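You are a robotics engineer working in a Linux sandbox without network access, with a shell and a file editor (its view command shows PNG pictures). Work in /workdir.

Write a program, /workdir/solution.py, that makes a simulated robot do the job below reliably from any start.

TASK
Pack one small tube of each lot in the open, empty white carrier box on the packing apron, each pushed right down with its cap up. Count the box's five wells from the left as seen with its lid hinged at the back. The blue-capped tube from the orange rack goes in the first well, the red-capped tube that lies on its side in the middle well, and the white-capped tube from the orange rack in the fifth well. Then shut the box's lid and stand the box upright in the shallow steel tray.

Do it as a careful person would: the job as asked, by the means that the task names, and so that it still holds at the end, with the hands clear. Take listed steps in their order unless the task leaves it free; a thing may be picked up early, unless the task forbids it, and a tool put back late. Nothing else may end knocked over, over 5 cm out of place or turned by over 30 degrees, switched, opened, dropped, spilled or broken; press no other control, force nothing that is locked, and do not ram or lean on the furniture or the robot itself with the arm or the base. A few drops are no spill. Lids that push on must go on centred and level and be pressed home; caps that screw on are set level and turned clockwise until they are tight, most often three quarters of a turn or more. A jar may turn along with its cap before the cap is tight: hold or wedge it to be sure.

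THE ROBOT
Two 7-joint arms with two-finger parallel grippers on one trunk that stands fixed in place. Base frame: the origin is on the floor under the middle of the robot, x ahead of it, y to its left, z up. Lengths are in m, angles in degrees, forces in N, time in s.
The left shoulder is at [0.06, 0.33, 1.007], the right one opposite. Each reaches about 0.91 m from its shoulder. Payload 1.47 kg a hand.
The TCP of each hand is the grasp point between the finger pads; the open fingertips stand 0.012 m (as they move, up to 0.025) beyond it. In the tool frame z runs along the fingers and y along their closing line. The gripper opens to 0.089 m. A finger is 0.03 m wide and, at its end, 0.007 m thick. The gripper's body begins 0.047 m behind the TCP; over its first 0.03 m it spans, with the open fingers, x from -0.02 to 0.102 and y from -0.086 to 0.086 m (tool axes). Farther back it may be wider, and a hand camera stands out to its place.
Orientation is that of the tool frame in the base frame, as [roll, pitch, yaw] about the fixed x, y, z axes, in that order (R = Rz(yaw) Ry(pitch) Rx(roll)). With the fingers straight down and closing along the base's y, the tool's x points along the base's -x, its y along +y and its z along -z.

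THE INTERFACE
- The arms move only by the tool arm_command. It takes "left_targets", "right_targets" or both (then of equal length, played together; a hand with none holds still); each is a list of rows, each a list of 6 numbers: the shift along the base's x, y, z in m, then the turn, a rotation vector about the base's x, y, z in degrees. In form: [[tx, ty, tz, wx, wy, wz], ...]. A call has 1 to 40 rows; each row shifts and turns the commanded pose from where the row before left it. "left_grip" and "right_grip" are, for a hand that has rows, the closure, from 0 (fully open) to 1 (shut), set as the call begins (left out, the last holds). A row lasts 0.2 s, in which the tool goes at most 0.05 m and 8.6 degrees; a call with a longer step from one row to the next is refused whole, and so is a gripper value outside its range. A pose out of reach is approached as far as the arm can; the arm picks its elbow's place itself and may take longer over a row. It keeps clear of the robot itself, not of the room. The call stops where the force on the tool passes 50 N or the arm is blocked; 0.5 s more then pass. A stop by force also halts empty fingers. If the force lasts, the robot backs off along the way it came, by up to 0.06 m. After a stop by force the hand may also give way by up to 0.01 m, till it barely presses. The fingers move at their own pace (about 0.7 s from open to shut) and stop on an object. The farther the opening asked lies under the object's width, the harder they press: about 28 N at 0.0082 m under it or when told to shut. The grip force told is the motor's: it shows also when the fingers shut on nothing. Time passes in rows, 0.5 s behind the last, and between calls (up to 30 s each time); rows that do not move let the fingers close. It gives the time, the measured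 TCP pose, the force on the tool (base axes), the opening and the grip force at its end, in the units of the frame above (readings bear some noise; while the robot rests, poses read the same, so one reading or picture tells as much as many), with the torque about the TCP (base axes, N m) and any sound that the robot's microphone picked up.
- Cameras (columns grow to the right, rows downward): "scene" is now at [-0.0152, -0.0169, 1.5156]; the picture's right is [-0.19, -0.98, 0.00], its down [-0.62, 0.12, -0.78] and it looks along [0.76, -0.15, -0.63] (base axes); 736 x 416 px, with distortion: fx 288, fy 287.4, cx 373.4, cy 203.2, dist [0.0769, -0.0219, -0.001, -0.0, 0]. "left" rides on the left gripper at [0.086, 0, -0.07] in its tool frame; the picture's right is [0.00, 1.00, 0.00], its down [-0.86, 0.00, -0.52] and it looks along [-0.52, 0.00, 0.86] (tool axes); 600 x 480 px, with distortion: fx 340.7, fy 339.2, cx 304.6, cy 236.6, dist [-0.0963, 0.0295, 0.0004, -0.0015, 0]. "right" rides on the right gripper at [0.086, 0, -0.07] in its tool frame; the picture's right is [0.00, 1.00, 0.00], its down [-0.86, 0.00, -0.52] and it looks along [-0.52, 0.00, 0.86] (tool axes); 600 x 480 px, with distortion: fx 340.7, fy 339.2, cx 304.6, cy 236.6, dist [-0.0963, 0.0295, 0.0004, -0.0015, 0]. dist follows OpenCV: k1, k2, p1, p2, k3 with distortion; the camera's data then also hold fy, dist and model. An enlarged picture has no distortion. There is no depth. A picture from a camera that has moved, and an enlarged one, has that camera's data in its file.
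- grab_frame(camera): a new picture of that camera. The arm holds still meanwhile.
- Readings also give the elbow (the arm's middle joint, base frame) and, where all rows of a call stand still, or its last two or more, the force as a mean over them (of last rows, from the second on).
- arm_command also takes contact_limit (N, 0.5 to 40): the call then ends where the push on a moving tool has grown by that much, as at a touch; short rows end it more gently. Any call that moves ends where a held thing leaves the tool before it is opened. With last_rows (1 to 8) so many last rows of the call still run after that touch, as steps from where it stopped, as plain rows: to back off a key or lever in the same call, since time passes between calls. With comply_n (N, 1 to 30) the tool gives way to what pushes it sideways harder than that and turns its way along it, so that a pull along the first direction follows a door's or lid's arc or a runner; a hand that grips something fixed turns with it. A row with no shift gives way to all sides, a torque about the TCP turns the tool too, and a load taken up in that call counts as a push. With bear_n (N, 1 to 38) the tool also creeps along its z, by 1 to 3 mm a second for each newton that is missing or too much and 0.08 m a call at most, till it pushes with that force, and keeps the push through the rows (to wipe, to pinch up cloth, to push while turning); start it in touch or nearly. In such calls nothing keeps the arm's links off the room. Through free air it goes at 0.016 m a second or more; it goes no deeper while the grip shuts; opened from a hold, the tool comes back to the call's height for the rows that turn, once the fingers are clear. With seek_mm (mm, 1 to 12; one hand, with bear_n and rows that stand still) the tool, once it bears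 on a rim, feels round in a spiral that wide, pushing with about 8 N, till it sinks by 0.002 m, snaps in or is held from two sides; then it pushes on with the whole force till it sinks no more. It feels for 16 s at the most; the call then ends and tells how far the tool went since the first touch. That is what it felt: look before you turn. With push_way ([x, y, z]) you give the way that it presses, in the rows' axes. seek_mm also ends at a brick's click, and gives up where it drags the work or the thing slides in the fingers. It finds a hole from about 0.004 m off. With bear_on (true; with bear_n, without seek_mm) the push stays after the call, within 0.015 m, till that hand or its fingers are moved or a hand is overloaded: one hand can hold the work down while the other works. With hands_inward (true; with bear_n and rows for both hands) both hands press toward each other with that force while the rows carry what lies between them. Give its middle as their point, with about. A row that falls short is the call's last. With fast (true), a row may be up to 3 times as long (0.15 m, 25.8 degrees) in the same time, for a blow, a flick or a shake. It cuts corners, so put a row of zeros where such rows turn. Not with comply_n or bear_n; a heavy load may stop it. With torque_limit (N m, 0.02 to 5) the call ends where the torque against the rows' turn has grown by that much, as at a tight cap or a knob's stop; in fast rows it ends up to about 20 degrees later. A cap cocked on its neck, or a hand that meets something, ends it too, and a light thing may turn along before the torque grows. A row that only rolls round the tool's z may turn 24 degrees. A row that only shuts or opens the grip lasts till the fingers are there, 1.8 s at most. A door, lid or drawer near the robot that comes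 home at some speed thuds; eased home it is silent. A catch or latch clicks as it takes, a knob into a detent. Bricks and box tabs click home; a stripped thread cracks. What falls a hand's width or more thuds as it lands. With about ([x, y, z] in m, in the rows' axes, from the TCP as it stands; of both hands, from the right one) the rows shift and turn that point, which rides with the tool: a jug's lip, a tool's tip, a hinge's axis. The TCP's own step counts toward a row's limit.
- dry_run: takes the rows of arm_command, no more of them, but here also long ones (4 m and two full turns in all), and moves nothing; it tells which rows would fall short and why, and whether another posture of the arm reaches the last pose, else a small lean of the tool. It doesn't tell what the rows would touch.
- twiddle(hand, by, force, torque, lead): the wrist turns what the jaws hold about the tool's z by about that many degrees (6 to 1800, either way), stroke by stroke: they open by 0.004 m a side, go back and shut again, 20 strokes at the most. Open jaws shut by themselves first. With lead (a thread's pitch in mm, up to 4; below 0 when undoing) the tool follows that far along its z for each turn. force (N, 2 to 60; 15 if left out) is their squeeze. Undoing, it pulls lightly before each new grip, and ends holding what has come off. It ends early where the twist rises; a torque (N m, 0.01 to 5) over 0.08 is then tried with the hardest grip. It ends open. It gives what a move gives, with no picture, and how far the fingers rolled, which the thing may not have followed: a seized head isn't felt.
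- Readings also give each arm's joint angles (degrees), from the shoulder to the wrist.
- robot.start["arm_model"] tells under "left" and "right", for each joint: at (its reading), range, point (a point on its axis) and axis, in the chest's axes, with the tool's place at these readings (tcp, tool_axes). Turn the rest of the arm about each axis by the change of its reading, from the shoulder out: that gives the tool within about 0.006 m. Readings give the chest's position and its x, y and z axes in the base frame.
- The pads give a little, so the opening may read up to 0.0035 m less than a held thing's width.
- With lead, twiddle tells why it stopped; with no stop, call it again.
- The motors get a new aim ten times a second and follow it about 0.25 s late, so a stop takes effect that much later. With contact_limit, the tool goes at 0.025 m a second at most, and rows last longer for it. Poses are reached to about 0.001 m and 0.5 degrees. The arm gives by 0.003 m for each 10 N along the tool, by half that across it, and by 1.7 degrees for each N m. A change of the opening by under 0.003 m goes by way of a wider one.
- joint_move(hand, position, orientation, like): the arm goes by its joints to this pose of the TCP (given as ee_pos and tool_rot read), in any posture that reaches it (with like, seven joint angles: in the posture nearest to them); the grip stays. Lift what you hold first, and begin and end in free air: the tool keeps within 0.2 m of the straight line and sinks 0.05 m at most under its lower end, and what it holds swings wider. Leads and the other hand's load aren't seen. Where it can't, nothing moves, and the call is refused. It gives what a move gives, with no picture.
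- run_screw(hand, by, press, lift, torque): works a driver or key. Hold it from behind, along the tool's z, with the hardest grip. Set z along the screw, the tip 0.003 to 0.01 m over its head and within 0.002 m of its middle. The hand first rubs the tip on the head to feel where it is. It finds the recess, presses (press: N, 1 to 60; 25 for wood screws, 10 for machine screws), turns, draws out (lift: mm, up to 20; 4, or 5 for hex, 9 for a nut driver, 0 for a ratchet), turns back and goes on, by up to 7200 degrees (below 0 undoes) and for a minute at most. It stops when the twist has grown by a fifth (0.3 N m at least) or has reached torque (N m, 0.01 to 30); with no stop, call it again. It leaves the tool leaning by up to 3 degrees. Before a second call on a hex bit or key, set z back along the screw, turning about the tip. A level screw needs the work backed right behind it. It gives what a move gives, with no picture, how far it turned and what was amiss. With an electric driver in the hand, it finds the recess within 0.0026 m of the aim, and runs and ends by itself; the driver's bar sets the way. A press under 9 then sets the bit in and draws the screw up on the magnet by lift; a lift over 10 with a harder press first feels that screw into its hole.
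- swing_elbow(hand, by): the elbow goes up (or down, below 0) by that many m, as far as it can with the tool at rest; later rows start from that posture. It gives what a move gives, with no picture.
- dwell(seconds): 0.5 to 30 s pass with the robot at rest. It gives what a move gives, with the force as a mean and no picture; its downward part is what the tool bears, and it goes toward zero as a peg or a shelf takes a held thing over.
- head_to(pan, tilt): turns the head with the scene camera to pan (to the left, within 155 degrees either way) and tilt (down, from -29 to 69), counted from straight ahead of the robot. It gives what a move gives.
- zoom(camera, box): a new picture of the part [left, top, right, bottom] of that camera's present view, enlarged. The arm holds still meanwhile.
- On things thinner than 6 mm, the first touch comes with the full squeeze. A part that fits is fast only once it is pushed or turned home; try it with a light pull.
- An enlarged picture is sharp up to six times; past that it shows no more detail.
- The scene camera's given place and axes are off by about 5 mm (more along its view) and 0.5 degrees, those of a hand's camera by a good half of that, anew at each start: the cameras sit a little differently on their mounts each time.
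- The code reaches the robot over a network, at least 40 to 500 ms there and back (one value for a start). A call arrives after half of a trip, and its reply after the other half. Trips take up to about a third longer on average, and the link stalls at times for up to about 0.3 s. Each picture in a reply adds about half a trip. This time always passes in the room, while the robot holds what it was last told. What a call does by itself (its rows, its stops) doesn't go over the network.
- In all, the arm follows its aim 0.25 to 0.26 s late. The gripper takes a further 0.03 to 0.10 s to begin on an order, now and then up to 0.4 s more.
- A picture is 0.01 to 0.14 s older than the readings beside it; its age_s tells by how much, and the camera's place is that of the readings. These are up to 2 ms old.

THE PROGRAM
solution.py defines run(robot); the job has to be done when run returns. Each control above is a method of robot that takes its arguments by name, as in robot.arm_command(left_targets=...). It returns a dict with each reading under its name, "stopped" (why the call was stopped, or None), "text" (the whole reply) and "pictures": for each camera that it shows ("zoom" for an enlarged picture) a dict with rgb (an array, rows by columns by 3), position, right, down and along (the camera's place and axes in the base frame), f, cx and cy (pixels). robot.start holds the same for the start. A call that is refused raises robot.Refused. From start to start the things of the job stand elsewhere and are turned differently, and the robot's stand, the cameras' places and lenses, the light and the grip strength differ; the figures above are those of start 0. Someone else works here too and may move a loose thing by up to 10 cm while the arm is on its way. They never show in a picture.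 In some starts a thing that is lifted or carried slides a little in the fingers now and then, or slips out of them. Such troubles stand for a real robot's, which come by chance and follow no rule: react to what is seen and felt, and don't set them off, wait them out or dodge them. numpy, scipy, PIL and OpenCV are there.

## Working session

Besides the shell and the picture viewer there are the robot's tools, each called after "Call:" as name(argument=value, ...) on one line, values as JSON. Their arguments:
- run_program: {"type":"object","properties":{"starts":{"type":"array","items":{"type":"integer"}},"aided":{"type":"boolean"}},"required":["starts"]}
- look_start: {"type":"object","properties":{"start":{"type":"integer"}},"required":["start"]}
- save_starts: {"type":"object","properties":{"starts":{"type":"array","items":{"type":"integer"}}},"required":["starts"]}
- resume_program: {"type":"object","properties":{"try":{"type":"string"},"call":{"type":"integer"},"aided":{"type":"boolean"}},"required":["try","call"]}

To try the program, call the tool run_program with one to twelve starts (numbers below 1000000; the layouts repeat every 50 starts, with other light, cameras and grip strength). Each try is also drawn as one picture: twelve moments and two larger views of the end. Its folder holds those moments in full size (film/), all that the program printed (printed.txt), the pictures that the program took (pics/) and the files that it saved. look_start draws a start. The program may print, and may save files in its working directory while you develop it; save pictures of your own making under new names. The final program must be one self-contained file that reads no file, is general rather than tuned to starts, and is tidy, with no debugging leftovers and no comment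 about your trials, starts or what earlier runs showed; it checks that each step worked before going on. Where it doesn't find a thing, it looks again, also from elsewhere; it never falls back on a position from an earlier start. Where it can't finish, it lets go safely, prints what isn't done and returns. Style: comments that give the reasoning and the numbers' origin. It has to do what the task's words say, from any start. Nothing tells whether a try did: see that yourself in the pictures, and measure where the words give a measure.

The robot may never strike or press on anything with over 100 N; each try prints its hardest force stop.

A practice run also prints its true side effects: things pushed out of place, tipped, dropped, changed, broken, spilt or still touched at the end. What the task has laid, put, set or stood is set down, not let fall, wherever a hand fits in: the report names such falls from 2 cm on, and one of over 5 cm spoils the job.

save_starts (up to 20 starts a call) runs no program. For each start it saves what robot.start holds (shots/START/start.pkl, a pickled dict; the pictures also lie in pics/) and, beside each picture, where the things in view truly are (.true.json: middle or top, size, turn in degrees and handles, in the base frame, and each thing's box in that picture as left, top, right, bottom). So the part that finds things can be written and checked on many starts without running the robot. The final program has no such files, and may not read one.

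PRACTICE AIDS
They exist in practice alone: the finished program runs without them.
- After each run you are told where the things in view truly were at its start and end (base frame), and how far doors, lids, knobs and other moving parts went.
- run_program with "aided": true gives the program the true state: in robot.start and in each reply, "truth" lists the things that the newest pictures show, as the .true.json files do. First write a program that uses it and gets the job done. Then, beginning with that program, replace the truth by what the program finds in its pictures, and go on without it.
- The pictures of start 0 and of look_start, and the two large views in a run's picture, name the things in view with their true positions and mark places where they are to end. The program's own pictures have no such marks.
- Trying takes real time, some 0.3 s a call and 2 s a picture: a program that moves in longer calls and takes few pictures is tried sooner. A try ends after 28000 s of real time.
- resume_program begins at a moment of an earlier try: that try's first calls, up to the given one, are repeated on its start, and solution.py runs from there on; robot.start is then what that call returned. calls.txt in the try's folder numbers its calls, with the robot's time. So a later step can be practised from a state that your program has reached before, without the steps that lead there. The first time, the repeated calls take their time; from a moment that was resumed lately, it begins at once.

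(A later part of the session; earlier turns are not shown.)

View /tmp/m.png

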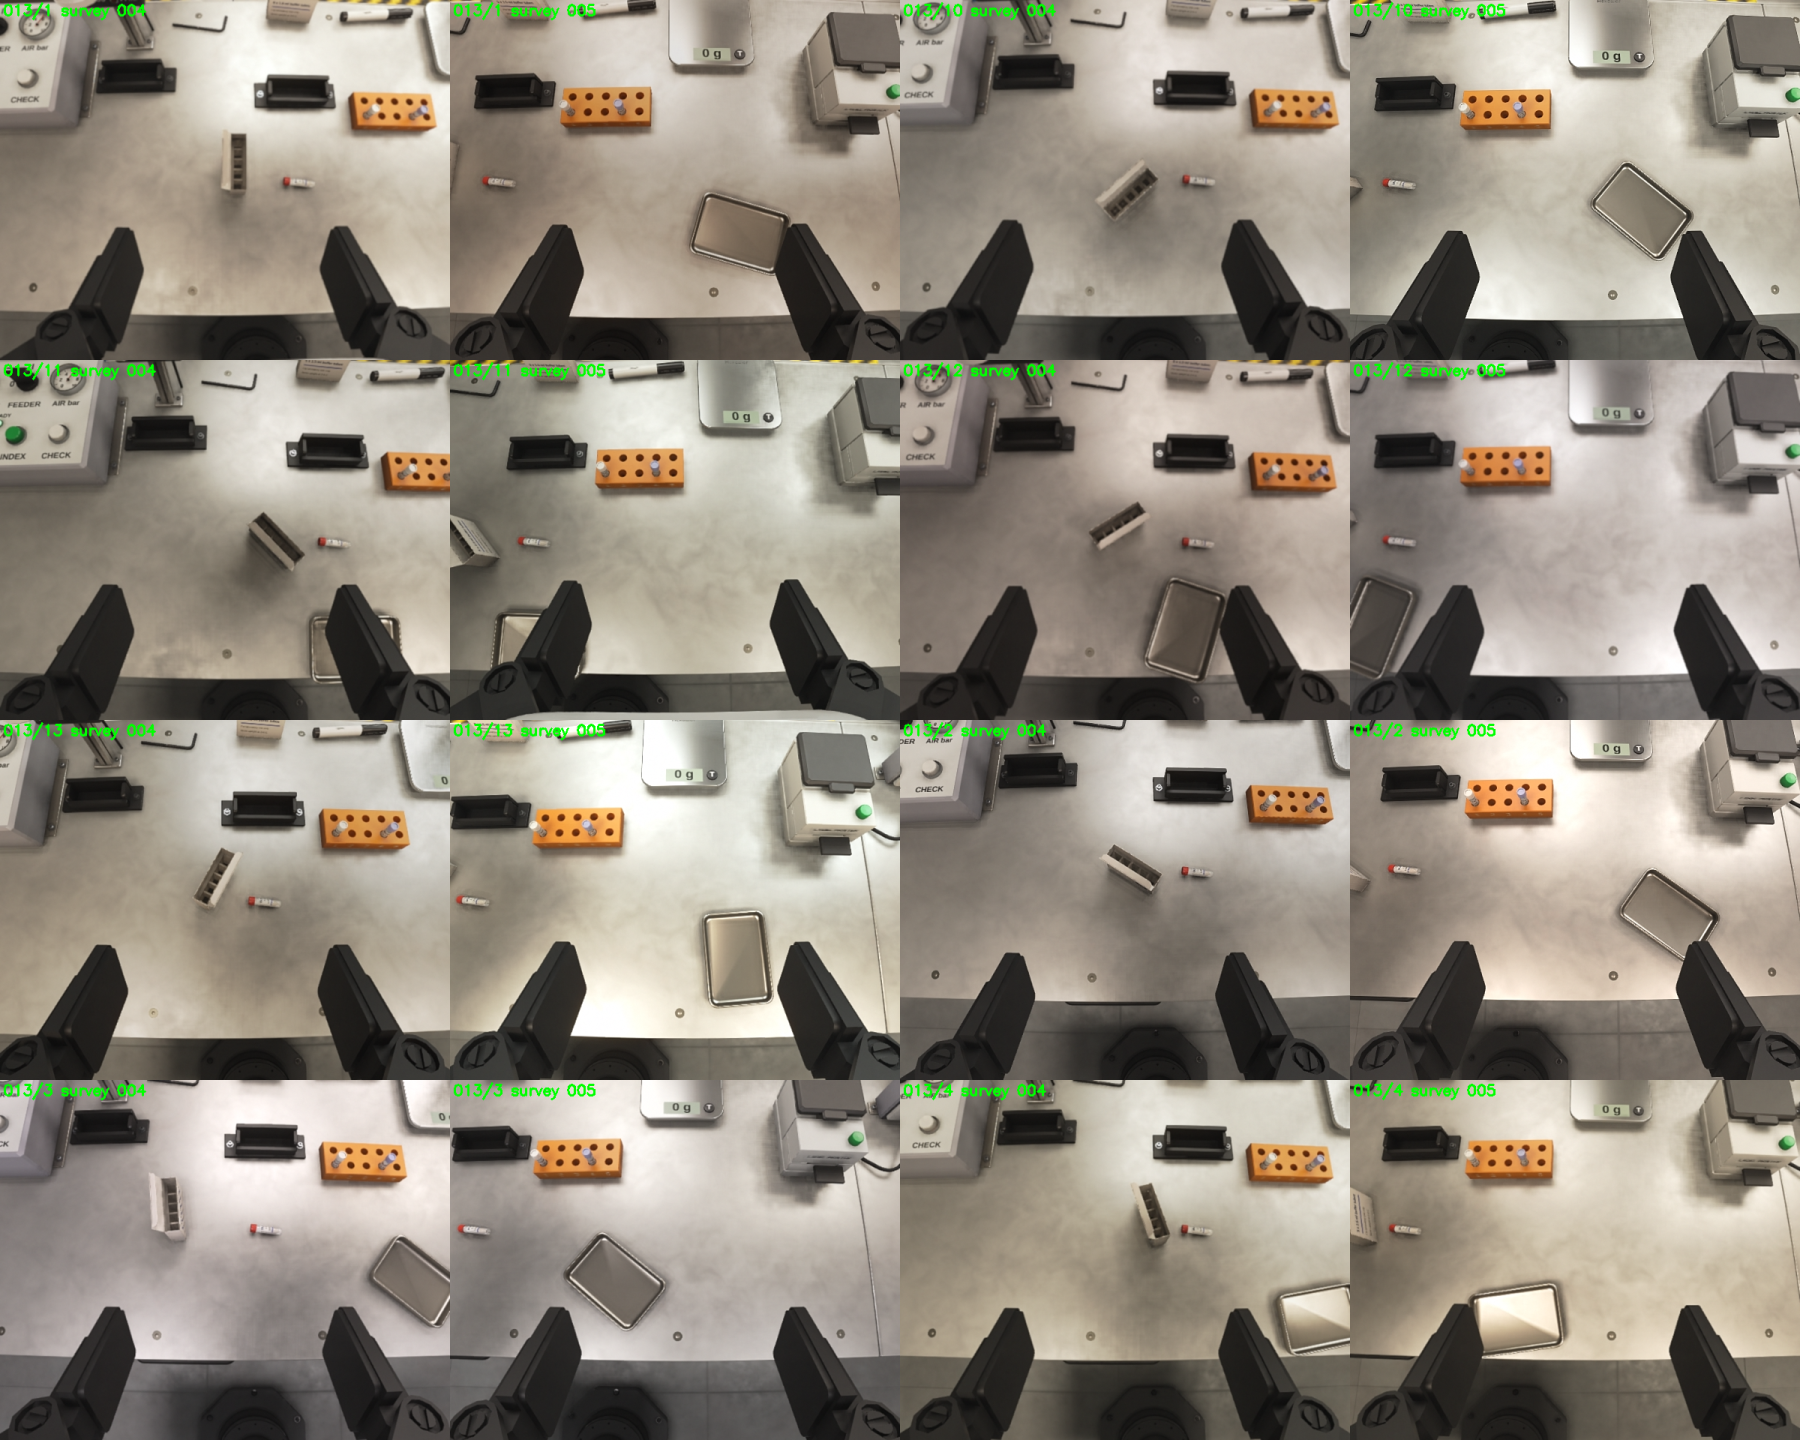

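```bash
cd /workdir; ls; ls src dev runs; cat src/a_motion.py
```

```text
dev
pics
runs
say.txt
shots
solution.py
src
start0
summ.py
dev:
aided1.py
aided2.py
base.py
data.py
ex1.py
ex2.py
ex3.py
ex4.py
ex5.py
ex6.py
ex7.py
ex8.py
kin.py
m.sh
mont.py
tri.py

runs:
002_start1
003_start0
004_start15
005_start15
006_start15
007_start15
008_start15
009_start15
010_start16
011_start0
012_start0
012_start12
012_start16
012_start5
013_start1
013_start10
013_start11
013_start12
013_start13
013_start2
013_start3
013_start4
013_start6
013_start7
013_start8
013_start9

src:
a_motion.py
b_picture.py
c_things.py
import cv2
import numpy as np
from scipy.optimize import least_squares
from scipy.sparse import coo_matrix
from scipy.sparse.csgraph import dijkstra
from scipy.spatial.transform import Rotation

UP = np.array([0.0, 0.0, 1.0])
TCP = np.zeros(3)
OPEN = 0.089
CAMERA = np.array([0.086, 0.0, -0.07])
SIGHT = np.array([-0.5168, 0.0, 0.856])
SHOULDER = {"left": np.array([0.06, 0.33, 1.007]), "right": np.array([0.06, -0.33, 1.007])}


class Trouble(Exception):
    pass


def wrap(angle):
    return (angle + 180.0) % 360.0 - 180.0


def heading(yaw):
    return np.array([np.cos(np.radians(yaw)), np.sin(np.radians(yaw)), 0.0])


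def bearing(v):
    return np.degrees(np.arctan2(v[..., 1], v[..., 0]))


def turned(yaw):
    return np.column_stack([heading(yaw), heading(yaw + 90), UP])


def unit(v):
    return v / np.linalg.norm(v, axis=-1, keepdims=True)


def lattice(*ranges, step):
    ticks = [np.linspace(a, b, int(np.ceil(abs(b - a) / step)) + 1) for a, b in ranges]
    return np.stack(np.meshgrid(*ticks, indexing="ij"), -1).reshape(-1, len(ranges))


def tool_axes(yaw, lean, roll=180.0):
    return Rotation.from_euler("xyz", [roll, -lean, yaw], degrees=True).as_matrix()


def hand_shape(width):
    half = width / 2
    tip = np.sqrt(0.055 ** 2 - (half - 0.009) ** 2) - 0.030
    parts = [((-0.014, 0.014), (half, half + 0.007), (tip - 0.006, tip - 0.001)),
             ((-0.015, 0.015), (half, half + 0.0125), (-0.02, tip - 0.006)),
             ((-0.02, 0.02), (half, half + 0.03), (-0.047, -0.02)),
             ((-0.02, 0.02), (0.0, half + 0.042), (-0.077, -0.047)),
             ((0.02, 0.102), (0.0, 0.035), (-0.077, -0.047)),
             ((-0.038, 0.1), (0.0, 0.06), (-0.17, -0.09)),
             ((-0.045, 0.045), (0.0, 0.045), (-0.29, -0.17))]
    points = np.vstack([lattice(*part, step=0.022) for part in parts])
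    return np.vstack([points, points * [1, -1, 1]])


class Pose:
    def __init__(self, at, yaw, lean, point=TCP):
        self.yaw, self.lean = float(yaw), float(lean)
        self.axes = tool_axes(yaw, lean)
        self.tcp = np.asarray(at, float) - self.axes @ np.asarray(point, float)

    def moved(self, by):
        return Pose(self.tcp + by, self.yaw, self.lean)

    def place(self, point):
        return self.tcp + np.asarray(point) @ self.axes.T


def viewpoint(target, yaw, lean, distance):
    return Pose(target, yaw, lean, CAMERA + SIGHT * distance)


class Block:
    def __init__(self, foot, yaw, size):
        self.foot, self.axes, self.size = foot, turned(yaw), np.array(size)

    def gap(self, points):
        outside = np.abs((points - self.foot) @ self.axes) - self.size * [0.5, 0.5, 1.0]
        return np.linalg.norm(np.maximum(outside, 0), axis=-1)


def clearance(points, blocks):
    return np.min([block.gap(points).min(-1, initial=1.0) for block in blocks], axis=0)


class Link:
    def __init__(self, robot):
        self.robot, self.reply = robot, robot.start

    def call(self, control, **arguments):
        try:
            reply = getattr(self.robot, control)(**arguments)
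        except self.robot.Refused as refusal:
            raise Trouble(f"{control} was refused: {refusal}") from None
        if "left_ee_pos" in reply:
            self.reply = reply
        return reply


class Hand:
    def __init__(self, link, name):
        self.link, self.name = link, name
        self.side = 1 if name == "left" else -1
        self.mount = np.zeros(6)
        self.holds = None

    def reading(self, key):
        return self.link.reply[f"{self.name}_{key}"]

    @property
    def tcp(self):
        return np.array(self.reading("ee_pos"), float)

    @property
    def axes(self):
        return Rotation.from_euler("xyz", self.reading("tool_rot"), degrees=True).as_matrix()

    @property
    def pose(self):
        _, pitch, yaw = self.reading("tool_rot")
        return Pose(self.tcp, yaw, -pitch)

    @property
    def opening(self):
        return self.reading("opening")

    def place(self, point):
        return self.tcp + np.asarray(point) @ self.axes.T

    def radial(self, at):
        return bearing(at - SHOULDER[self.name])

    def twist(self, pose):
        return wrap(pose.yaw - self.radial(pose.tcp))

    def swing(self, start, end):
        return self.twist(end) - self.twist(start) + wrap(self.radial(end.tcp) - self.radial(start.tcp))

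    def slack(self, tcp, axes):
        arm = tcp - 0.247 * axes[:, 2] - SHOULDER[self.name]
        along = arm @ axes[:, 2]
        across = np.linalg.norm(arm - along[..., None] * axes[:, 2], axis=-1) - 0.076
        return 0.648 - np.hypot(along, across)

    def reaches(self, *poses):
        return all(self.slack(p.tcp, p.axes) > 0.012 and abs(self.twist(p)) < 162 for p in poses)

    def send(self, rows, width=None, touch=None):
        for k in range(0, len(rows), 40):
            call = {f"{self.name}_targets": np.array(rows[k:k + 40], float).tolist()}
            if width is not None:
                call[f"{self.name}_grip"] = float(np.clip(1 - width / OPEN, 0, 1))
            if touch is not None:
                call["contact_limit"] = touch
            stop = self.link.call("arm_command", **call)["stopped"] or ""
            if self.holds is not None and ("left the tool" in stop or self.opening < self.holds - 0.0045):
                self.holds = None
                raise Trouble(f"the {self.name} hand lost what it held")
            if stop and (touch is None or "as was asked" not in stop):
                raise Trouble(f"the {self.name} arm was stopped: {stop}")
            if stop:
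                return True
        return False

    def grasp(self, thickness, squeeze):
        self.send([np.zeros(6)], max(0.0, thickness - squeeze))
        if not thickness - 0.0036 < self.opening < thickness + 0.002:
            raise Trouble(f"the {self.name} fingers stopped at {self.opening:.4f} m, not {thickness} m")
        self.holds = self.opening

    def release(self, width):
        self.holds = None
        self.send([np.zeros(6)], width)

    def shift(self, by, step=0.01, touch=None, width=None):
        n = max(1, int(np.ceil(np.linalg.norm(by) / step)))
        return self.send([np.r_[by, 0, 0, 0] / n] * n, width, touch)

    def go(self, *poses, step=0.035, turn=8.0, point=TCP, width=None, touch=None):
        rows, start, tcp, axes = [], self.pose, self.tcp, self.axes
        roll = wrap(self.reading("tool_rot")[0] - 180)
        a = self.place(point)
        for end in poses:
            swing, b = self.swing(start, end), end.place(point)
            angle = np.hypot(swing, end.lean - start.lean) + abs(roll)
            sweep = np.linalg.norm(b - a) + np.radians(angle) * np.linalg.norm(point)
            n = max(1, int(np.ceil(max(np.linalg.norm(b - a) / step, angle / turn, sweep / 0.048))))
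            for s in np.arange(1, n + 1) / n:
                new = tool_axes(start.yaw + s * swing, start.lean + s * (end.lean - start.lean), 180 + (1 - s) * roll)
                at = a + s * (b - a) - new @ point
                rows.append(np.r_[at - tcp, Rotation.from_matrix(new @ axes.T).as_rotvec(degrees=True)])
                tcp, axes = at, new
            start, a, roll = end, b, 0.0
        touched = self.send(rows, width, touch)
        if not touched and np.linalg.norm(self.tcp - tcp) > 0.015:
            raise Trouble(f"the {self.name} hand did not get where it was sent")
        return touched

    def settle(self, pose, point=TCP, within=0.0008):
        for _ in range(4):
            miss = pose.place(point) - self.place(point)
            turn = Rotation.from_matrix(pose.axes @ self.axes.T).as_rotvec()
            if np.linalg.norm(turn) < np.radians(0.8):
                turn = np.zeros(3)
                if np.linalg.norm(miss) < within:
                    return
            self.send([0.7 * np.r_[miss - np.cross(turn, self.axes @ point), np.degrees(turn)]])

    def swing_to(self, pose):
        like = [-self.side * self.radial(pose.tcp) - 45, 35, 55, 110, 0, 45, self.side * self.twist(pose)]
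        self.link.call("joint_move", hand=self.name, position=pose.tcp.tolist(),
                       orientation=[180.0, -pose.lean, float(wrap(pose.yaw))], like=[float(q) for q in like])


def route(hand, goal, load, levels, blocks, table, edge):
    start, point, cell = hand.pose, load.mean(0), 0.018
    a, b = start.place(point), goal.place(point)
    swing, tilt = hand.swing(start, goal), goal.lean - start.lean
    stages = np.linspace(0, 1, int(np.hypot(swing, tilt) / 13) + 2)
    turns = [(start.yaw + s * swing, start.lean + s * tilt) for s in stages]
    low, high = np.minimum(a, b) - 0.16, np.maximum(a, b) + [0.06, 0.16, 0]
    xs, ys = (a[k] + cell * np.arange(int((low[k] - a[k]) / cell), int((high[k] - a[k]) / cell) + 1) for k in (0, 1))
    shape = np.vstack([load, hand_shape(hand.opening)])
    places = np.zeros((len(turns), len(levels), len(xs), len(ys), 3))
    places[..., 0], places[..., 1] = xs[:, None], ys
    toll = np.zeros(places.shape[:-1])
    for i, (yaw, lean) in enumerate(turns):
        axes = tool_axes(yaw, lean)
        offsets = (shape - point) @ axes.T
        for j, level in enumerate(levels):
            at = places[i, j]
            at[..., 2] = table + max(level - offsets[:len(load), 2].min(), 0.008 - offsets[:, 2].min())
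            gap = clearance(at[:, :, None] + offsets[at[0, 0, 2] + offsets[:, 2] < table + 0.1], blocks)
            tcp = at - axes @ point
            strained = (hand.slack(tcp, axes) < 0.012) | (np.abs(wrap(yaw - hand.radial(tcp))) > 166)
            toll[i, j] = (1 + 4 * j + 6 * np.clip(1 - gap / 0.02, 0, 1) + 1000 * (gap < 0.005) + 1000 * strained
                          + 30 * np.clip(1 - (at[..., 0] - edge) / 0.07, 0, None) ** 2)
    index = np.arange(toll.size).reshape(toll.shape)
    moves = [(i, 0, k, m) for i in (0, 1) for k in (-1, 0, 1) for m in (-1, 0, 1) if i or k or m]
    moves += [(0, 1, 0, 0), (0, -1, 0, 0)]
    links = []
    for move in moves:
        here = tuple(slice(max(0, -d), n - max(0, d)) for d, n in zip(move, toll.shape))
        there = tuple(slice(max(0, d), n - max(0, -d)) for d, n in zip(move, toll.shape))
        links.append([((toll[here] + toll[there]) * np.linalg.norm(move)).ravel(), index[here].ravel(), index[there].ravel()])
    cost, tail, head = (np.concatenate(column) for column in zip(*links))
    first, last = (index[i].ravel()[np.linalg.norm(places[i] - p, axis=-1).argmin()] for i, p in ((0, a), (-1, b)))
    _, before = dijkstra(coo_matrix((cost, (tail, head)), (toll.size,) * 2).tocsr(), indices=first, return_predecessors=True)
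    way = [last]
    while way[-1] != first:
        way.append(before[way[-1]])
    if (toll.ravel()[way[1:-1]] > 1000).any():
        raise Trouble("there is no clear way to carry it")
    nodes = [np.unravel_index(node, toll.shape) for node in reversed(way[1:])]
    return [Pose(places[node], *turns[node[0]], point) for node in nodes] + [goal]
```

```bash
cd /workdir; cat src/b_picture.py src/c_things.py dev/data.py
```

```text
class Picture:
    def __init__(self, data, hand=None):
        self.hand = hand
        self.rgb = np.ascontiguousarray(data["rgb"])
        self.grey = cv2.cvtColor(self.rgb, cv2.COLOR_RGB2GRAY).astype(np.float32)
        self.given_at = np.array(data["position"], float)
        self.given_axes = Rotation.from_matrix(np.array([data["right"], data["down"], data["along"]], float).T).as_matrix()
        self.f = np.array([data["f"], data.get("fy", data["f"])])
        self.centre = np.array([data["cx"], data["cy"]])
        self.dist = np.array(data.get("dist", np.zeros(5)), float)
        self.size = np.array(self.rgb.shape[1::-1])

    def frame(self, mount=None):
        if mount is None:
            mount = np.zeros(6) if self.hand is None else self.hand.mount
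        return (self.given_at + self.given_axes @ mount[:3],
                self.given_axes @ cv2.Rodrigues(np.array(mount[3:], float))[0])

    def project(self, points, mount=None):
        at, axes = self.frame(mount)
        p = (np.asarray(points) - at) @ axes
        depth = np.maximum(p[..., 2], 1e-3)
        x, y = np.clip(p[..., 0] / depth, -1.6, 1.6), np.clip(p[..., 1] / depth, -1.6, 1.6)
        k1, k2, p1, p2, k3 = self.dist
        r = x * x + y * y
        radial = 1 + r * (k1 + r * (k2 + r * k3))
        return np.stack([x * radial + 2 * p1 * x * y + p2 * (r + 2 * x * x),
                         y * radial + p1 * (r + 2 * y * y) + 2 * p2 * x * y], -1) * self.f + self.centre


class Box:
    LENGTH, WIDTH, HEIGHT = 0.080, 0.022, 0.051

    def __init__(self, foot, yaw, lid=120.0):
        self.foot, self.yaw, self.lid = np.array(foot, float), float(wrap(yaw)), lid
        self.axes = turned(yaw)
        self.along, self.back = self.axes[:, 0], self.axes[:, 1]

    def place(self, points):
        return self.foot + np.asarray(points) @ self.axes.T

    def well(self, number, height=0.0):
        return self.place([0.015 * (number - 3), 0, height])

    def blocks(self):
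        body = Block(self.foot, self.yaw, (self.LENGTH, self.WIDTH, self.HEIGHT))
        return [body] if self.lid < 5 else [body, Block(self.place([0, 0.017, 0]), self.yaw, (self.LENGTH, 0.012, 0.075))]

    def shape(self):
        return np.vstack([block.foot + lattice(*[(-h * s, 0.5 * s if h else s) for s, h in zip(block.size, (0.5, 0.5, 0))], step=0.02) @ self.axes.T
                          for block in self.blocks()])


class Tube:
    LENGTH, CAP, CAP_LENGTH, BODY = 0.047, 0.013, 0.009, 0.0103

    def __init__(self, top, axis):
        self.top, self.axis = np.array(top, float), unit(np.array(axis, float))
        self.middle, self.bottom = self.top + self.axis * self.LENGTH / 2, self.top + self.axis * self.LENGTH
        self.lies = abs(self.axis[2]) < 0.5

    def blocks(self):
        if self.lies:
            return [Block(self.middle - UP * self.CAP / 2, bearing(self.axis), (self.LENGTH, self.CAP, self.CAP))]
        return [Block(self.bottom, 0, (self.CAP, self.CAP, self.LENGTH))]

    def shape(self):
        across = np.linalg.svd(self.axis[None])[2][1:] * self.BODY / 2
        return np.array([p + a for p in np.linspace(self.top, self.bottom, 4) for a in np.vstack([across, -across])])


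class Flat:
    def __init__(self, foot, yaw):
        self.foot, self.yaw = np.array(foot, float), float(yaw)

    def place(self, points):
        return self.foot + np.asarray(points) @ turned(self.yaw).T

    def blocks(self):
        return [Block(self.foot, self.yaw, self.SIZE)]


class Tray(Flat):
    SIZE = (0.130, 0.090, 0.016)


class Rack(Flat):
    SIZE = (0.136, 0.058, 0.022)
import pickle,glob,cv2,numpy as np,os,sys
sys.path.insert(0,'/workdir')
def load(run):
    d=glob.glob(f'/workdir/runs/{run}')[0]
    L=pickle.load(open(d+'/log.pkl','rb'))
    fs=[f for f in sorted(glob.glob(d+'/pics/*.png'),key=lambda f:int(os.path.basename(f).split('_')[0])) if not os.path.basename(f).startswith('000_')]
    assert len(fs)==len(L),(len(fs),len(L))
    for l,f in zip(L,fs): l['file']=f; l['run']=os.path.basename(d)
    return L
def data(l):
    return dict(l['cam'],rgb=cv2.imread(l['file'])[...,::-1])
def runs(pat): return sorted(os.path.basename(d) for d in glob.glob('/workdir/runs/'+pat) if os.path.exists(d+'/log.pkl'))
def sheet(ims,cols,out='/tmp/m.png',width=1800):
    H=max(i.shape[0] for i in ims); W=max(i.shape[1] for i in ims); rows=(len(ims)+cols-1)//cols
    M=np.zeros((rows*H,cols*W,3),np.uint8)
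    for k,i in enumerate(ims):
        r,c=divmod(k,cols); M[r*H:r*H+i.shape[0],c*W:c*W+i.shape[1]]=i if i.ndim==3 else i[...,None]
    s=min(1,width/M.shape[1])
    if s<1: M=cv2.resize(M,None,fx=s,fy=s,interpolation=cv2.INTER_AREA)
    cv2.imwrite(out,M[...,::-1])
def label(im,t):
    im=np.ascontiguousarray(im).copy(); cv2.putText(im,t,(4,20),0,0.65,(0,255,0),2); return im
if __name__=='__main__':
    import re
    ims=[label(data(l)['rgb'],l['run'][:3]+'/'+l['run'][9:]+' '+l['tag']+' '+os.path.basename(l['file'])[:3]) for r in runs(sys.argv[1]) for l in load(r) if re.fullmatch(sys.argv[2],l['tag'])]
    a=int(sys.argv[4]) if len(sys.argv)>4 else 0; n=int(sys.argv[5]) if len(sys.argv)>5 else 16
    print(len(ims)); sheet(ims[a:a+n],int(sys.argv[3]))
```

```bash
cd /workdir; cat dev/aided2.py
```

```text
import pickle
_f=open('say.txt','w'); _p=print
def print(*a): _p(*a,file=_f,flush=True)
NAMES={'blue':'small tube','red':'red-capped old-lot tube','white':'racked small tube'}
WELLS={'blue':1,'red':3,'white':5}
class Job:
    def __init__(s, robot):
        s.link=Link(robot); s.left=Hand(s.link,'left'); s.right=Hand(s.link,'right'); s.log=[]; s.T={}
        s.nominal={h:robot.start['pictures'][h] for h in('left','right')}
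        s.table=0.82; s.tubes={}; s.packed=[]; s.held=None
    def upd(s, rep):
        for t in rep.get('truth') or []:
            c=t.get('centre',t.get('top'))
            if t['name'] in('carrier box','box lid') and c[0]>0.88: continue
            if t['name']=='tube rack' and c[2]<0.8: continue
            old=s.T.get(t['name'])
            if old and 'size' in t and 'centre' in t and t['name']!=s.held and t['name'] not in [NAMES[c] for c in s.packed] and np.linalg.norm(np.subtract(old['centre'],c))>0.004:
                print('   MOVED',t['name'],old['centre'],old['yaw'],'->',c,t['yaw'],t['tilt'],'L',s.left.tcp,'R',s.right.tcp)
            s.T[t['name']]=t
        T=s.T; foot=lambda t:np.r_[t['centre'][:2],s.table]
        if 'carrier box' in T: s.box=Box(foot(T['carrier box']),T['carrier box']['yaw'],T['box lid']['now'])
        if 'steel tray' in T: s.tray=Tray(foot(T['steel tray']),T['steel tray']['yaw'])
        if 'tube rack' in T:
            s.rack=Rack(foot(T['tube rack']),T['tube rack']['yaw'])
            if not hasattr(s,'edge'): s.edge=s.rack.foot[0]-0.323
        for c,n in NAMES.items():
            if n in T:
                t=T[n]; ax=heading(t['yaw']-90) if t['tilt']>45 else -UP
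                s.tubes[c]=Tube(t['centre']-ax*0.0235,ax)
    def look(s, h, tag, at=None, size=None):
        if at is None: rep=s.link.call('grab_frame',camera=h.name); d=rep['pictures'][h.name]
        else:
            n=s.nominal[h.name]; A=h.axes; p=(at-h.place(CAMERA))@A@np.array([[0,1,0],[-0.856,0,-0.5168],SIGHT]).T
            u,v=p[:2]/p[2]*n['f']+[n['cx'],n['cy']]; w=np.clip(size/p[2]*n['f'],100,600); hh=w*0.8
            l=np.clip(u-w/2,0,600-w); t=np.clip(v-hh/2,0,480-hh)
            rep=s.link.call('zoom',camera=h.name,box=[int(l),int(t),int(l+w),int(t+hh)]); d=rep['pictures']['zoom']
        s.upd(rep)
        s.log.append(dict(tag=tag,hand=h.name,rep={k:v for k,v in s.link.reply.items() if k not in('pictures','text','truth','arm_model')},cam={k:v for k,v in d.items() if k!='rgb'},T=dict(s.T),held=s.held))
        pickle.dump(s.log,open('log.pkl','wb'))
    def say(s,h,tag,pose=None):
        r=s.link.reply
        print(f"{r['time_s']:6.1f} {h.name[0]} {tag}", '' if pose is None else np.round(1000*(h.tcp-pose.tcp),1), 'q',np.round(h.reading('joint angles')).astype(int), 'ez',h.reading('elbow')[2],'open',h.opening, (r['stopped'] or '')[:60])
    def tr(s,n):
        t=s.T[NAMES.get(n,n)]; return f"{n}: {t['centre']} yaw {t['yaw']} tilt {t['tilt']}"
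    def blocks(s,*skip):
        things=dict(box=s.box,tray=s.tray,rack=s.rack,**{c:t for c,t in s.tubes.items() if c not in s.packed})
        return [b for n,t in things.items() if n not in skip for b in t.blocks()]
    def park(s,h):
        if h.tcp[2]<0.98: h.shift(UP*(0.99-h.tcp[2]),0.03)
        h.swing_to(Pose([0.50,h.side*0.38,1.05],0,35))
    def survey(s):
        s.right.swing_to(Pose([0.57,-0.27,1.09],0,42)); s.left.swing_to(Pose([0.57,0.11,1.09],0,42)); s.say(s.left,'survey'); s.say(s.right,'survey')
        s.look(s.left,'survey'); s.look(s.right,'survey')
    def views(s,h,tag,specs):
        for yaw,lean,d in specs:
            c=s.box.foot+UP*0.051
            p=viewpoint(c,yaw,lean,d)
            if not h.reaches(p): print('skip view',yaw,lean); continue
            h.go(p,width=OPEN); s.look(h,tag,c,0.15)
    def carry(s,h,goal,thing,levels,blocks):
        load=(thing.shape()-h.tcp)@h.axes
        way=route(h,goal,load,levels,blocks,s.table,s.edge)
        print('   way',[tuple(np.round(1000*(p.place(load.mean(0))-[0,0,0.82])).astype(int).tolist())+(round(p.yaw),) for p in way[::4]])
        n=len(way)
        for part in (way[:n//2],way[n//2:]):
            if not part: continue
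            h.go(*part,point=load.mean(0),step=0.02,turn=7); s.look(h,'carry')
            t=s.T[s.held]; print('   in hand',np.round(1000*(t['centre']-h.tcp)@h.axes,1),t['tilt'],t['yaw'],h.opening)
    def lying_grasp(s,t):
        return Pose(np.r_[(t.top+t.axis*0.0068)[:2],s.table+0.0038],bearing(t.axis),60,(-0.012,0,0.022))
    def suits(s,box):
        if box.foot[0]<s.edge+0.07 or clearance(box.shape(),s.blocks('box'))<0.02: return False
        if 'red' not in s.packed and s.tubes['red'].lies and clearance(s.lying_grasp(s.tubes['red']).place(hand_shape(0.03)),box.blocks())<0.012: return False
        return (s.right.reaches(Pose(box.well(1,0.10),box.yaw+90,30),Pose(box.well(3,0.07),box.yaw+180,15))
                and s.left.reaches(Pose(box.well(3,0.10),box.yaw-90,-30),Pose(box.well(3,0.09),box.yaw,35)))
    def box_grasps(s,box):
        ends=[(Pose(box.place([0,-0.004,0.034]),box.yaw+o,l,(0,0,0.013)),OPEN,0.080,abs(l)) for o in(90,-90) for l in(0,12,-12,25)]
        pinch=[(Pose(box.place([0.02*e,0,0.03]),box.yaw+90+90*e,55,(0.015,0,0.024)),0.045,0.022,55) for e in(-1,1)]
        return ends+pinch
    def stage(s):
        L=s.left
        for it in range(5):
            if abs(wrap(s.box.yaw+90))<8 and s.suits(s.box) and s.box.foot[0]<0.64 and -0.1<s.box.foot[1]<0.12: return
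            spots=lattice((s.edge+0.08,0.64),(-0.1,0.16),step=0.012)
            spots=spots[np.argsort(np.hypot(spots[:,0]-0.585,(spots[:,1]-0.04)*0.7))]
            goal=next(b for b in (Box(np.r_[p,s.table],-90) for p in spots) if s.suits(b) and s.suits(Box(b.foot+[0.005,0,0],-90))); print('goal',goal.foot)
            opts=[]
            for k,(a,w,th,cost) in enumerate(s.box_grasps(s.box)):
                if not L.reaches(a,a.moved(UP*0.06)) or clearance(a.place(hand_shape(w)),s.blocks('box'))<0.006: continue
                for off in range(-180,180,10):
                    b=s.box_grasps(Box(goal.foot,goal.yaw+off))[k][0]
                    if th<0.05 and abs(L.twist(b))>75: continue
                    if L.reaches(b,b.moved(UP*0.06)): opts.append((abs(off)*2+cost+0.1*max(abs(L.twist(a)),abs(L.twist(b))),len(opts),a,b,w,th))
            _,_,a,b,w,th=min(opts); print('grasp',a.yaw,a.lean,'to',b.yaw,L.twist(a),L.twist(b))
            was=s.box; L.go(a.moved(UP*0.06),width=w); s.look(L,'box_hover',was.foot+UP*0.05,0.15)
            if np.linalg.norm(s.box.foot-was.foot)>0.003: continue
            L.go(a.moved(UP*0.025)); L.settle(a.moved(UP*0.025),within=0.001); L.go(a,step=0.005,touch=4); s.look(L,'box_pregrip')
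            L.grasp(th,0.006); s.held='carrier box'; s.say(L,'gripped',a)
            held=Box(s.box.foot+UP*0.007,s.box.yaw); L.shift(UP*0.007)
            s.carry(L,b.moved(UP*0.007),held,(0.007,0.026,0.06),s.blocks('box'))
            t=L.go(b.moved(-UP*0.004),step=0.002,touch=2.5); s.say(L,f'set {t}',b)
            L.release(w); L.shift(UP*0.06); s.look(L,'box_left',goal.foot+UP*0.05,0.15); s.held=None; print(s.tr('carrier box'),s.box.lid)
    def insert(s,h,o,c,lean,tube):
        k=WELLS[c]; name=NAMES[c]; box=s.box
        def inhand(): return (np.array(s.T[name]['centre'])-h.tcp)@h.axes
        s.look(h,'held_own',tube.middle,0.07); mid=(tube.middle-h.tcp)@h.axes; print('   in hand',np.round(1000*mid,1),np.round(1000*inhand(),1),s.T[name]['tilt'])
        ty=lambda b:b.yaw+90*np.sign(lean)
        gate=Pose(box.well(k,0.061+0.0235)-box.back*0.024,ty(box),lean,mid)
        s.carry(h,gate,tube,(0.031,0.061,0.09),s.blocks(c)); s.say(h,'gate',gate)
        box=s.box; oy=box.yaw if o.side>0 else box.yaw+180
        vp=viewpoint(box.well(k,0.065),oy,76,0.25); o.go(vp.moved(UP*0.05-heading(oy)*0.05),vp,width=OPEN); s.say(o,'observer',vp)
        aim=box.well(k,0.06)*0.5+box.well(3,0.06)*0.5; s.look(o,'held_gate',aim,0.11); s.look(h,'held_gate_own',box.foot+UP*0.06,0.13); mid=inhand(); box=s.box
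        hov=Pose(box.well(k,0.060+0.0235),ty(box),lean,mid); h.go(hov,step=0.012); h.settle(hov,mid,0.001)
        s.look(h,'held_hover_own',box.foot+UP*0.06,0.13); print(s.tr(c))
        for attempt in range(4):
            s.look(o,'held_hover',aim,0.11)
            mid=inhand(); box=s.box; es=[]
            for z in (0.054,0.048,0.043,0.039,0.036):
                e=box.well(k,z+0.0235)-h.place(mid); es.append(np.round(1000*e[:2],1).tolist()); h.shift(e*[0.8,0.8,1])
            e=box.well(k)-h.place(mid); print('   e',es,np.round(1000*e[:2],1))
            low=h.place([-0.015*np.sign(lean),0,0.025]); far=h.place([0.015*np.sign(lean),0,0.025]); d=box.back
            t=((box.foot-d*0.011)-low)@d/((far-low)@d); room=(low+t*(far-low))[2]-s.table-0.052
            hit=h.shift(-UP*room,0.002,touch=3); s.say(h,f'in {room:.4f} {hit}'); s.look(o,'inserted',aim,0.11); print(s.tr(c),s.tr('carrier box'))
            if s.T[name]['centre'][2]<0.874: break
            h.shift(UP*0.02)
        else: raise Trouble('no insertion')
        h.release(0.021); h.shift(UP*0.02-box.back*0.01); h.shift(UP*0.04-box.back*0.04,0.02); s.park(h); s.packed.append(c)
        vp=viewpoint(box.foot+UP*0.051,oy,35,0.17); o.go(vp); s.look(o,'seated',box.foot+UP*0.05,0.15); print(s.tr(c),s.box.lid); s.held=None
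        box=s.box; pr=Pose(box.well(k,0.052)-box.back*0.002,oy,35,(-0.012,0,0.022))
        o.go(pr.moved(UP*0.035),width=0.0); o.settle(pr.moved(UP*0.035)); o.go(pr.moved(UP*0.005),step=0.005,touch=4); o.settle(pr.moved(UP*0.005))
        t=o.shift(-UP*0.009,0.001,touch=3); s.say(o,f'pressed {t}',pr); print('   F',o.reading('contact_force')); o.shift(UP*0.05)
        s.park(o)
    def rack_tube(s,c):
        R=s.right
        for it in range(3):
            top=s.tubes[c].top; az=R.radial(top)-8
            g=Pose(top,az,30,(0.008,0,0.0165))
            R.go(viewpoint(top,az,38,0.22),width=OPEN); s.look(R,'rack',top,0.25)
            R.go(g.moved(UP*0.04),width=0.035); s.look(R,'cap_hover',top,0.07)
            if np.linalg.norm(s.tubes[c].top-top)<0.003: break
        R.go(g,step=0.01); R.settle(g); s.look(R,'cap_pregrip',top,0.07); R.grasp(0.013,0.013); s.held=NAMES[c]; s.say(R,'gripped',g)
        p0=R.tcp; R.shift(UP*0.029)
        s.insert(R,s.left,c,30,Tube(top+R.tcp-p0,-UP))
    def red_tube(s):
        L=s.left; c='red'
        for it in range(3):
            t=s.tubes[c]; g=s.lying_grasp(t)
            L.go(viewpoint(t.middle,g.yaw,35,0.22),width=OPEN); s.look(L,'lying',t.middle,0.14)
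            L.go(g.moved(UP*0.04),width=0.03); s.look(L,'lying_hover',t.middle,0.10)
            if np.linalg.norm(s.tubes[c].top-t.top)<0.003: break
            L.shift(UP*0.06,0.03); s.stage()
        L.go(g.moved(UP*0.005),step=0.01); L.settle(g.moved(UP*0.005)); h=L.shift(-UP*0.008,0.001,touch=2); s.say(L,f'touch {h}',g); print('   F',L.reading('contact_force')); L.shift(UP*0.0012); s.look(L,'lying_pregrip',t.middle,0.09)
        L.grasp(0.013,0.013); s.held=NAMES[c]; s.say(L,'gripped',g); print('   F',L.reading('contact_force')); p0=L.tcp; L.shift(UP*0.03)
        s.insert(L,s.right,c,-30,Tube(t.top+L.tcp-p0,t.axis))
    def lid(s):
        L,R=s.left,s.right; box=s.box; u=box.along
        g=Pose(box.place([-0.02,0,0.03]),box.yaw,55,(0.015,0,0.024))
        L.go(g.moved(-u*0.04+UP*0.06),width=0.045); s.look(L,'hold_hover',box.foot+UP*0.05,0.15); L.go(g.moved(-u*0.03+UP*0.004)); L.go(g,step=0.01); L.settle(g); L.grasp(0.022,0.006); s.say(L,'hold',g); s.look(L,'hold',box.foot+UP*0.05,0.15)
        at=lambda v,h:Pose(box.place([0.012,v-0.025,h+0.003]),box.yaw+180,45,(-0.012,0,0.021))
        R.go(at(0.034,0.11).moved(u*0.06),at(0.034,0.10),width=0.05); R.go(at(0.034,0.057),step=0.01); R.settle(at(0.034,0.057)); s.say(R,'behind')
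        for v,h in((0.010,0.059),(-0.003,0.058),(-0.008,0.054),(-0.008,0.048)):
            t=R.go(at(v,h),step=0.002,touch=4); s.say(R,f'lid {v} {h} {t}',at(v,h))
        R.shift(UP*0.03); R.shift(u*0.06+UP*0.02,0.02); s.look(L,'shut_hold',box.foot+UP*0.05,0.15); print('lid',s.box.lid)
        L.release(0.045); L.shift(-u*0.04); L.shift(-u*0.03+UP*0.06,0.02); s.park(L)
    def to_tray(s):
        R=s.right
        t=s.tray.foot; R.go(viewpoint(t,R.radial(t),35,0.27),width=OPEN); s.look(R,'tray',t,0.3)
        box=s.box; R.go(viewpoint(box.foot+UP*0.05,box.yaw+180,60,0.2)); s.look(R,'shut_side',box.foot+UP*0.04,0.15)
        R.go(viewpoint(box.foot+UP*0.05,box.yaw+180,25,0.18)); s.look(R,'shut',box.foot+UP*0.05,0.15)
        box=s.box; pt=(0,0,0.025)
        g=Pose(box.foot+UP*0.028,box.yaw+180,15,pt)
        R.go(g.moved(UP*0.04),width=0.045); s.look(R,'shut_hover',box.foot+UP*0.05,0.15); R.go(g,step=0.01); R.grasp(0.022,0.006); s.held='carrier box'; s.say(R,'gripped',g); p0=R.tcp; R.shift(UP*0.012)
        t=s.tray.foot; ty=R.radial(t)+(s.tray.yaw-R.radial(t)+90)%180-90
        b=Pose(t+UP*0.028,ty,15,pt); s.carry(R,b.moved(UP*0.032),Box(box.foot+R.tcp-p0,box.yaw,0),(0.012,0.034,0.065),s.blocks('box')); s.say(R,'over tray',b.moved(UP*0.026)); print(s.tr('carrier box'),s.tr('steel tray'))
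        h=R.go(b.moved(-UP*0.003),step=0.002,touch=2.5); s.say(R,f'set {h}',b); R.release(0.04); R.shift(UP*0.06)
        R.go(viewpoint(t+UP*0.03,ty,30,0.24),width=OPEN); s.look(R,'final',t+UP*0.02,0.22); print(s.tr('carrier box')); s.park(R)
def run(robot):
    s=Job(robot); L,R=s.left,s.right
    try:
        s.survey(); s.park(R)
        r=L.radial(s.box.foot)
        s.views(L,'cal_left',[(r,32,0.22),(r-80,48,0.18),(r-40,10,0.18),(r+40,12,0.18),(r+80,48,0.18)])
        s.stage(); s.park(L)
        s.views(R,'cal_right',[(30,32,0.22),(110,48,0.18),(70,12,0.18),(0,12,0.18),(-40,42,0.18)])
        s.rack_tube('blue'); s.red_tube(); s.rack_tube('white'); s.lid(); s.to_tray()
    except Trouble as t:
        print('TROUBLE',t); _p('TROUBLE',t); s.say(L,'x'); s.say(R,'x')
        for h in (L,R): s.look(h,'trouble')
        for h in (L,R): h.holds=None; s.park(h)
        s.survey()
        for c in list(NAMES)+['carrier box']: print(s.tr(c))
        for c,t in s.tubes.items():
            if c not in s.packed and t.top[2]>0.8:
                p=viewpoint(t.middle,R.radial(t.middle),38,0.22)
                if R.reaches(p): s.park(L); R.go(p,width=OPEN); s.look(R,'after_'+c,t.middle,0.14)
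```

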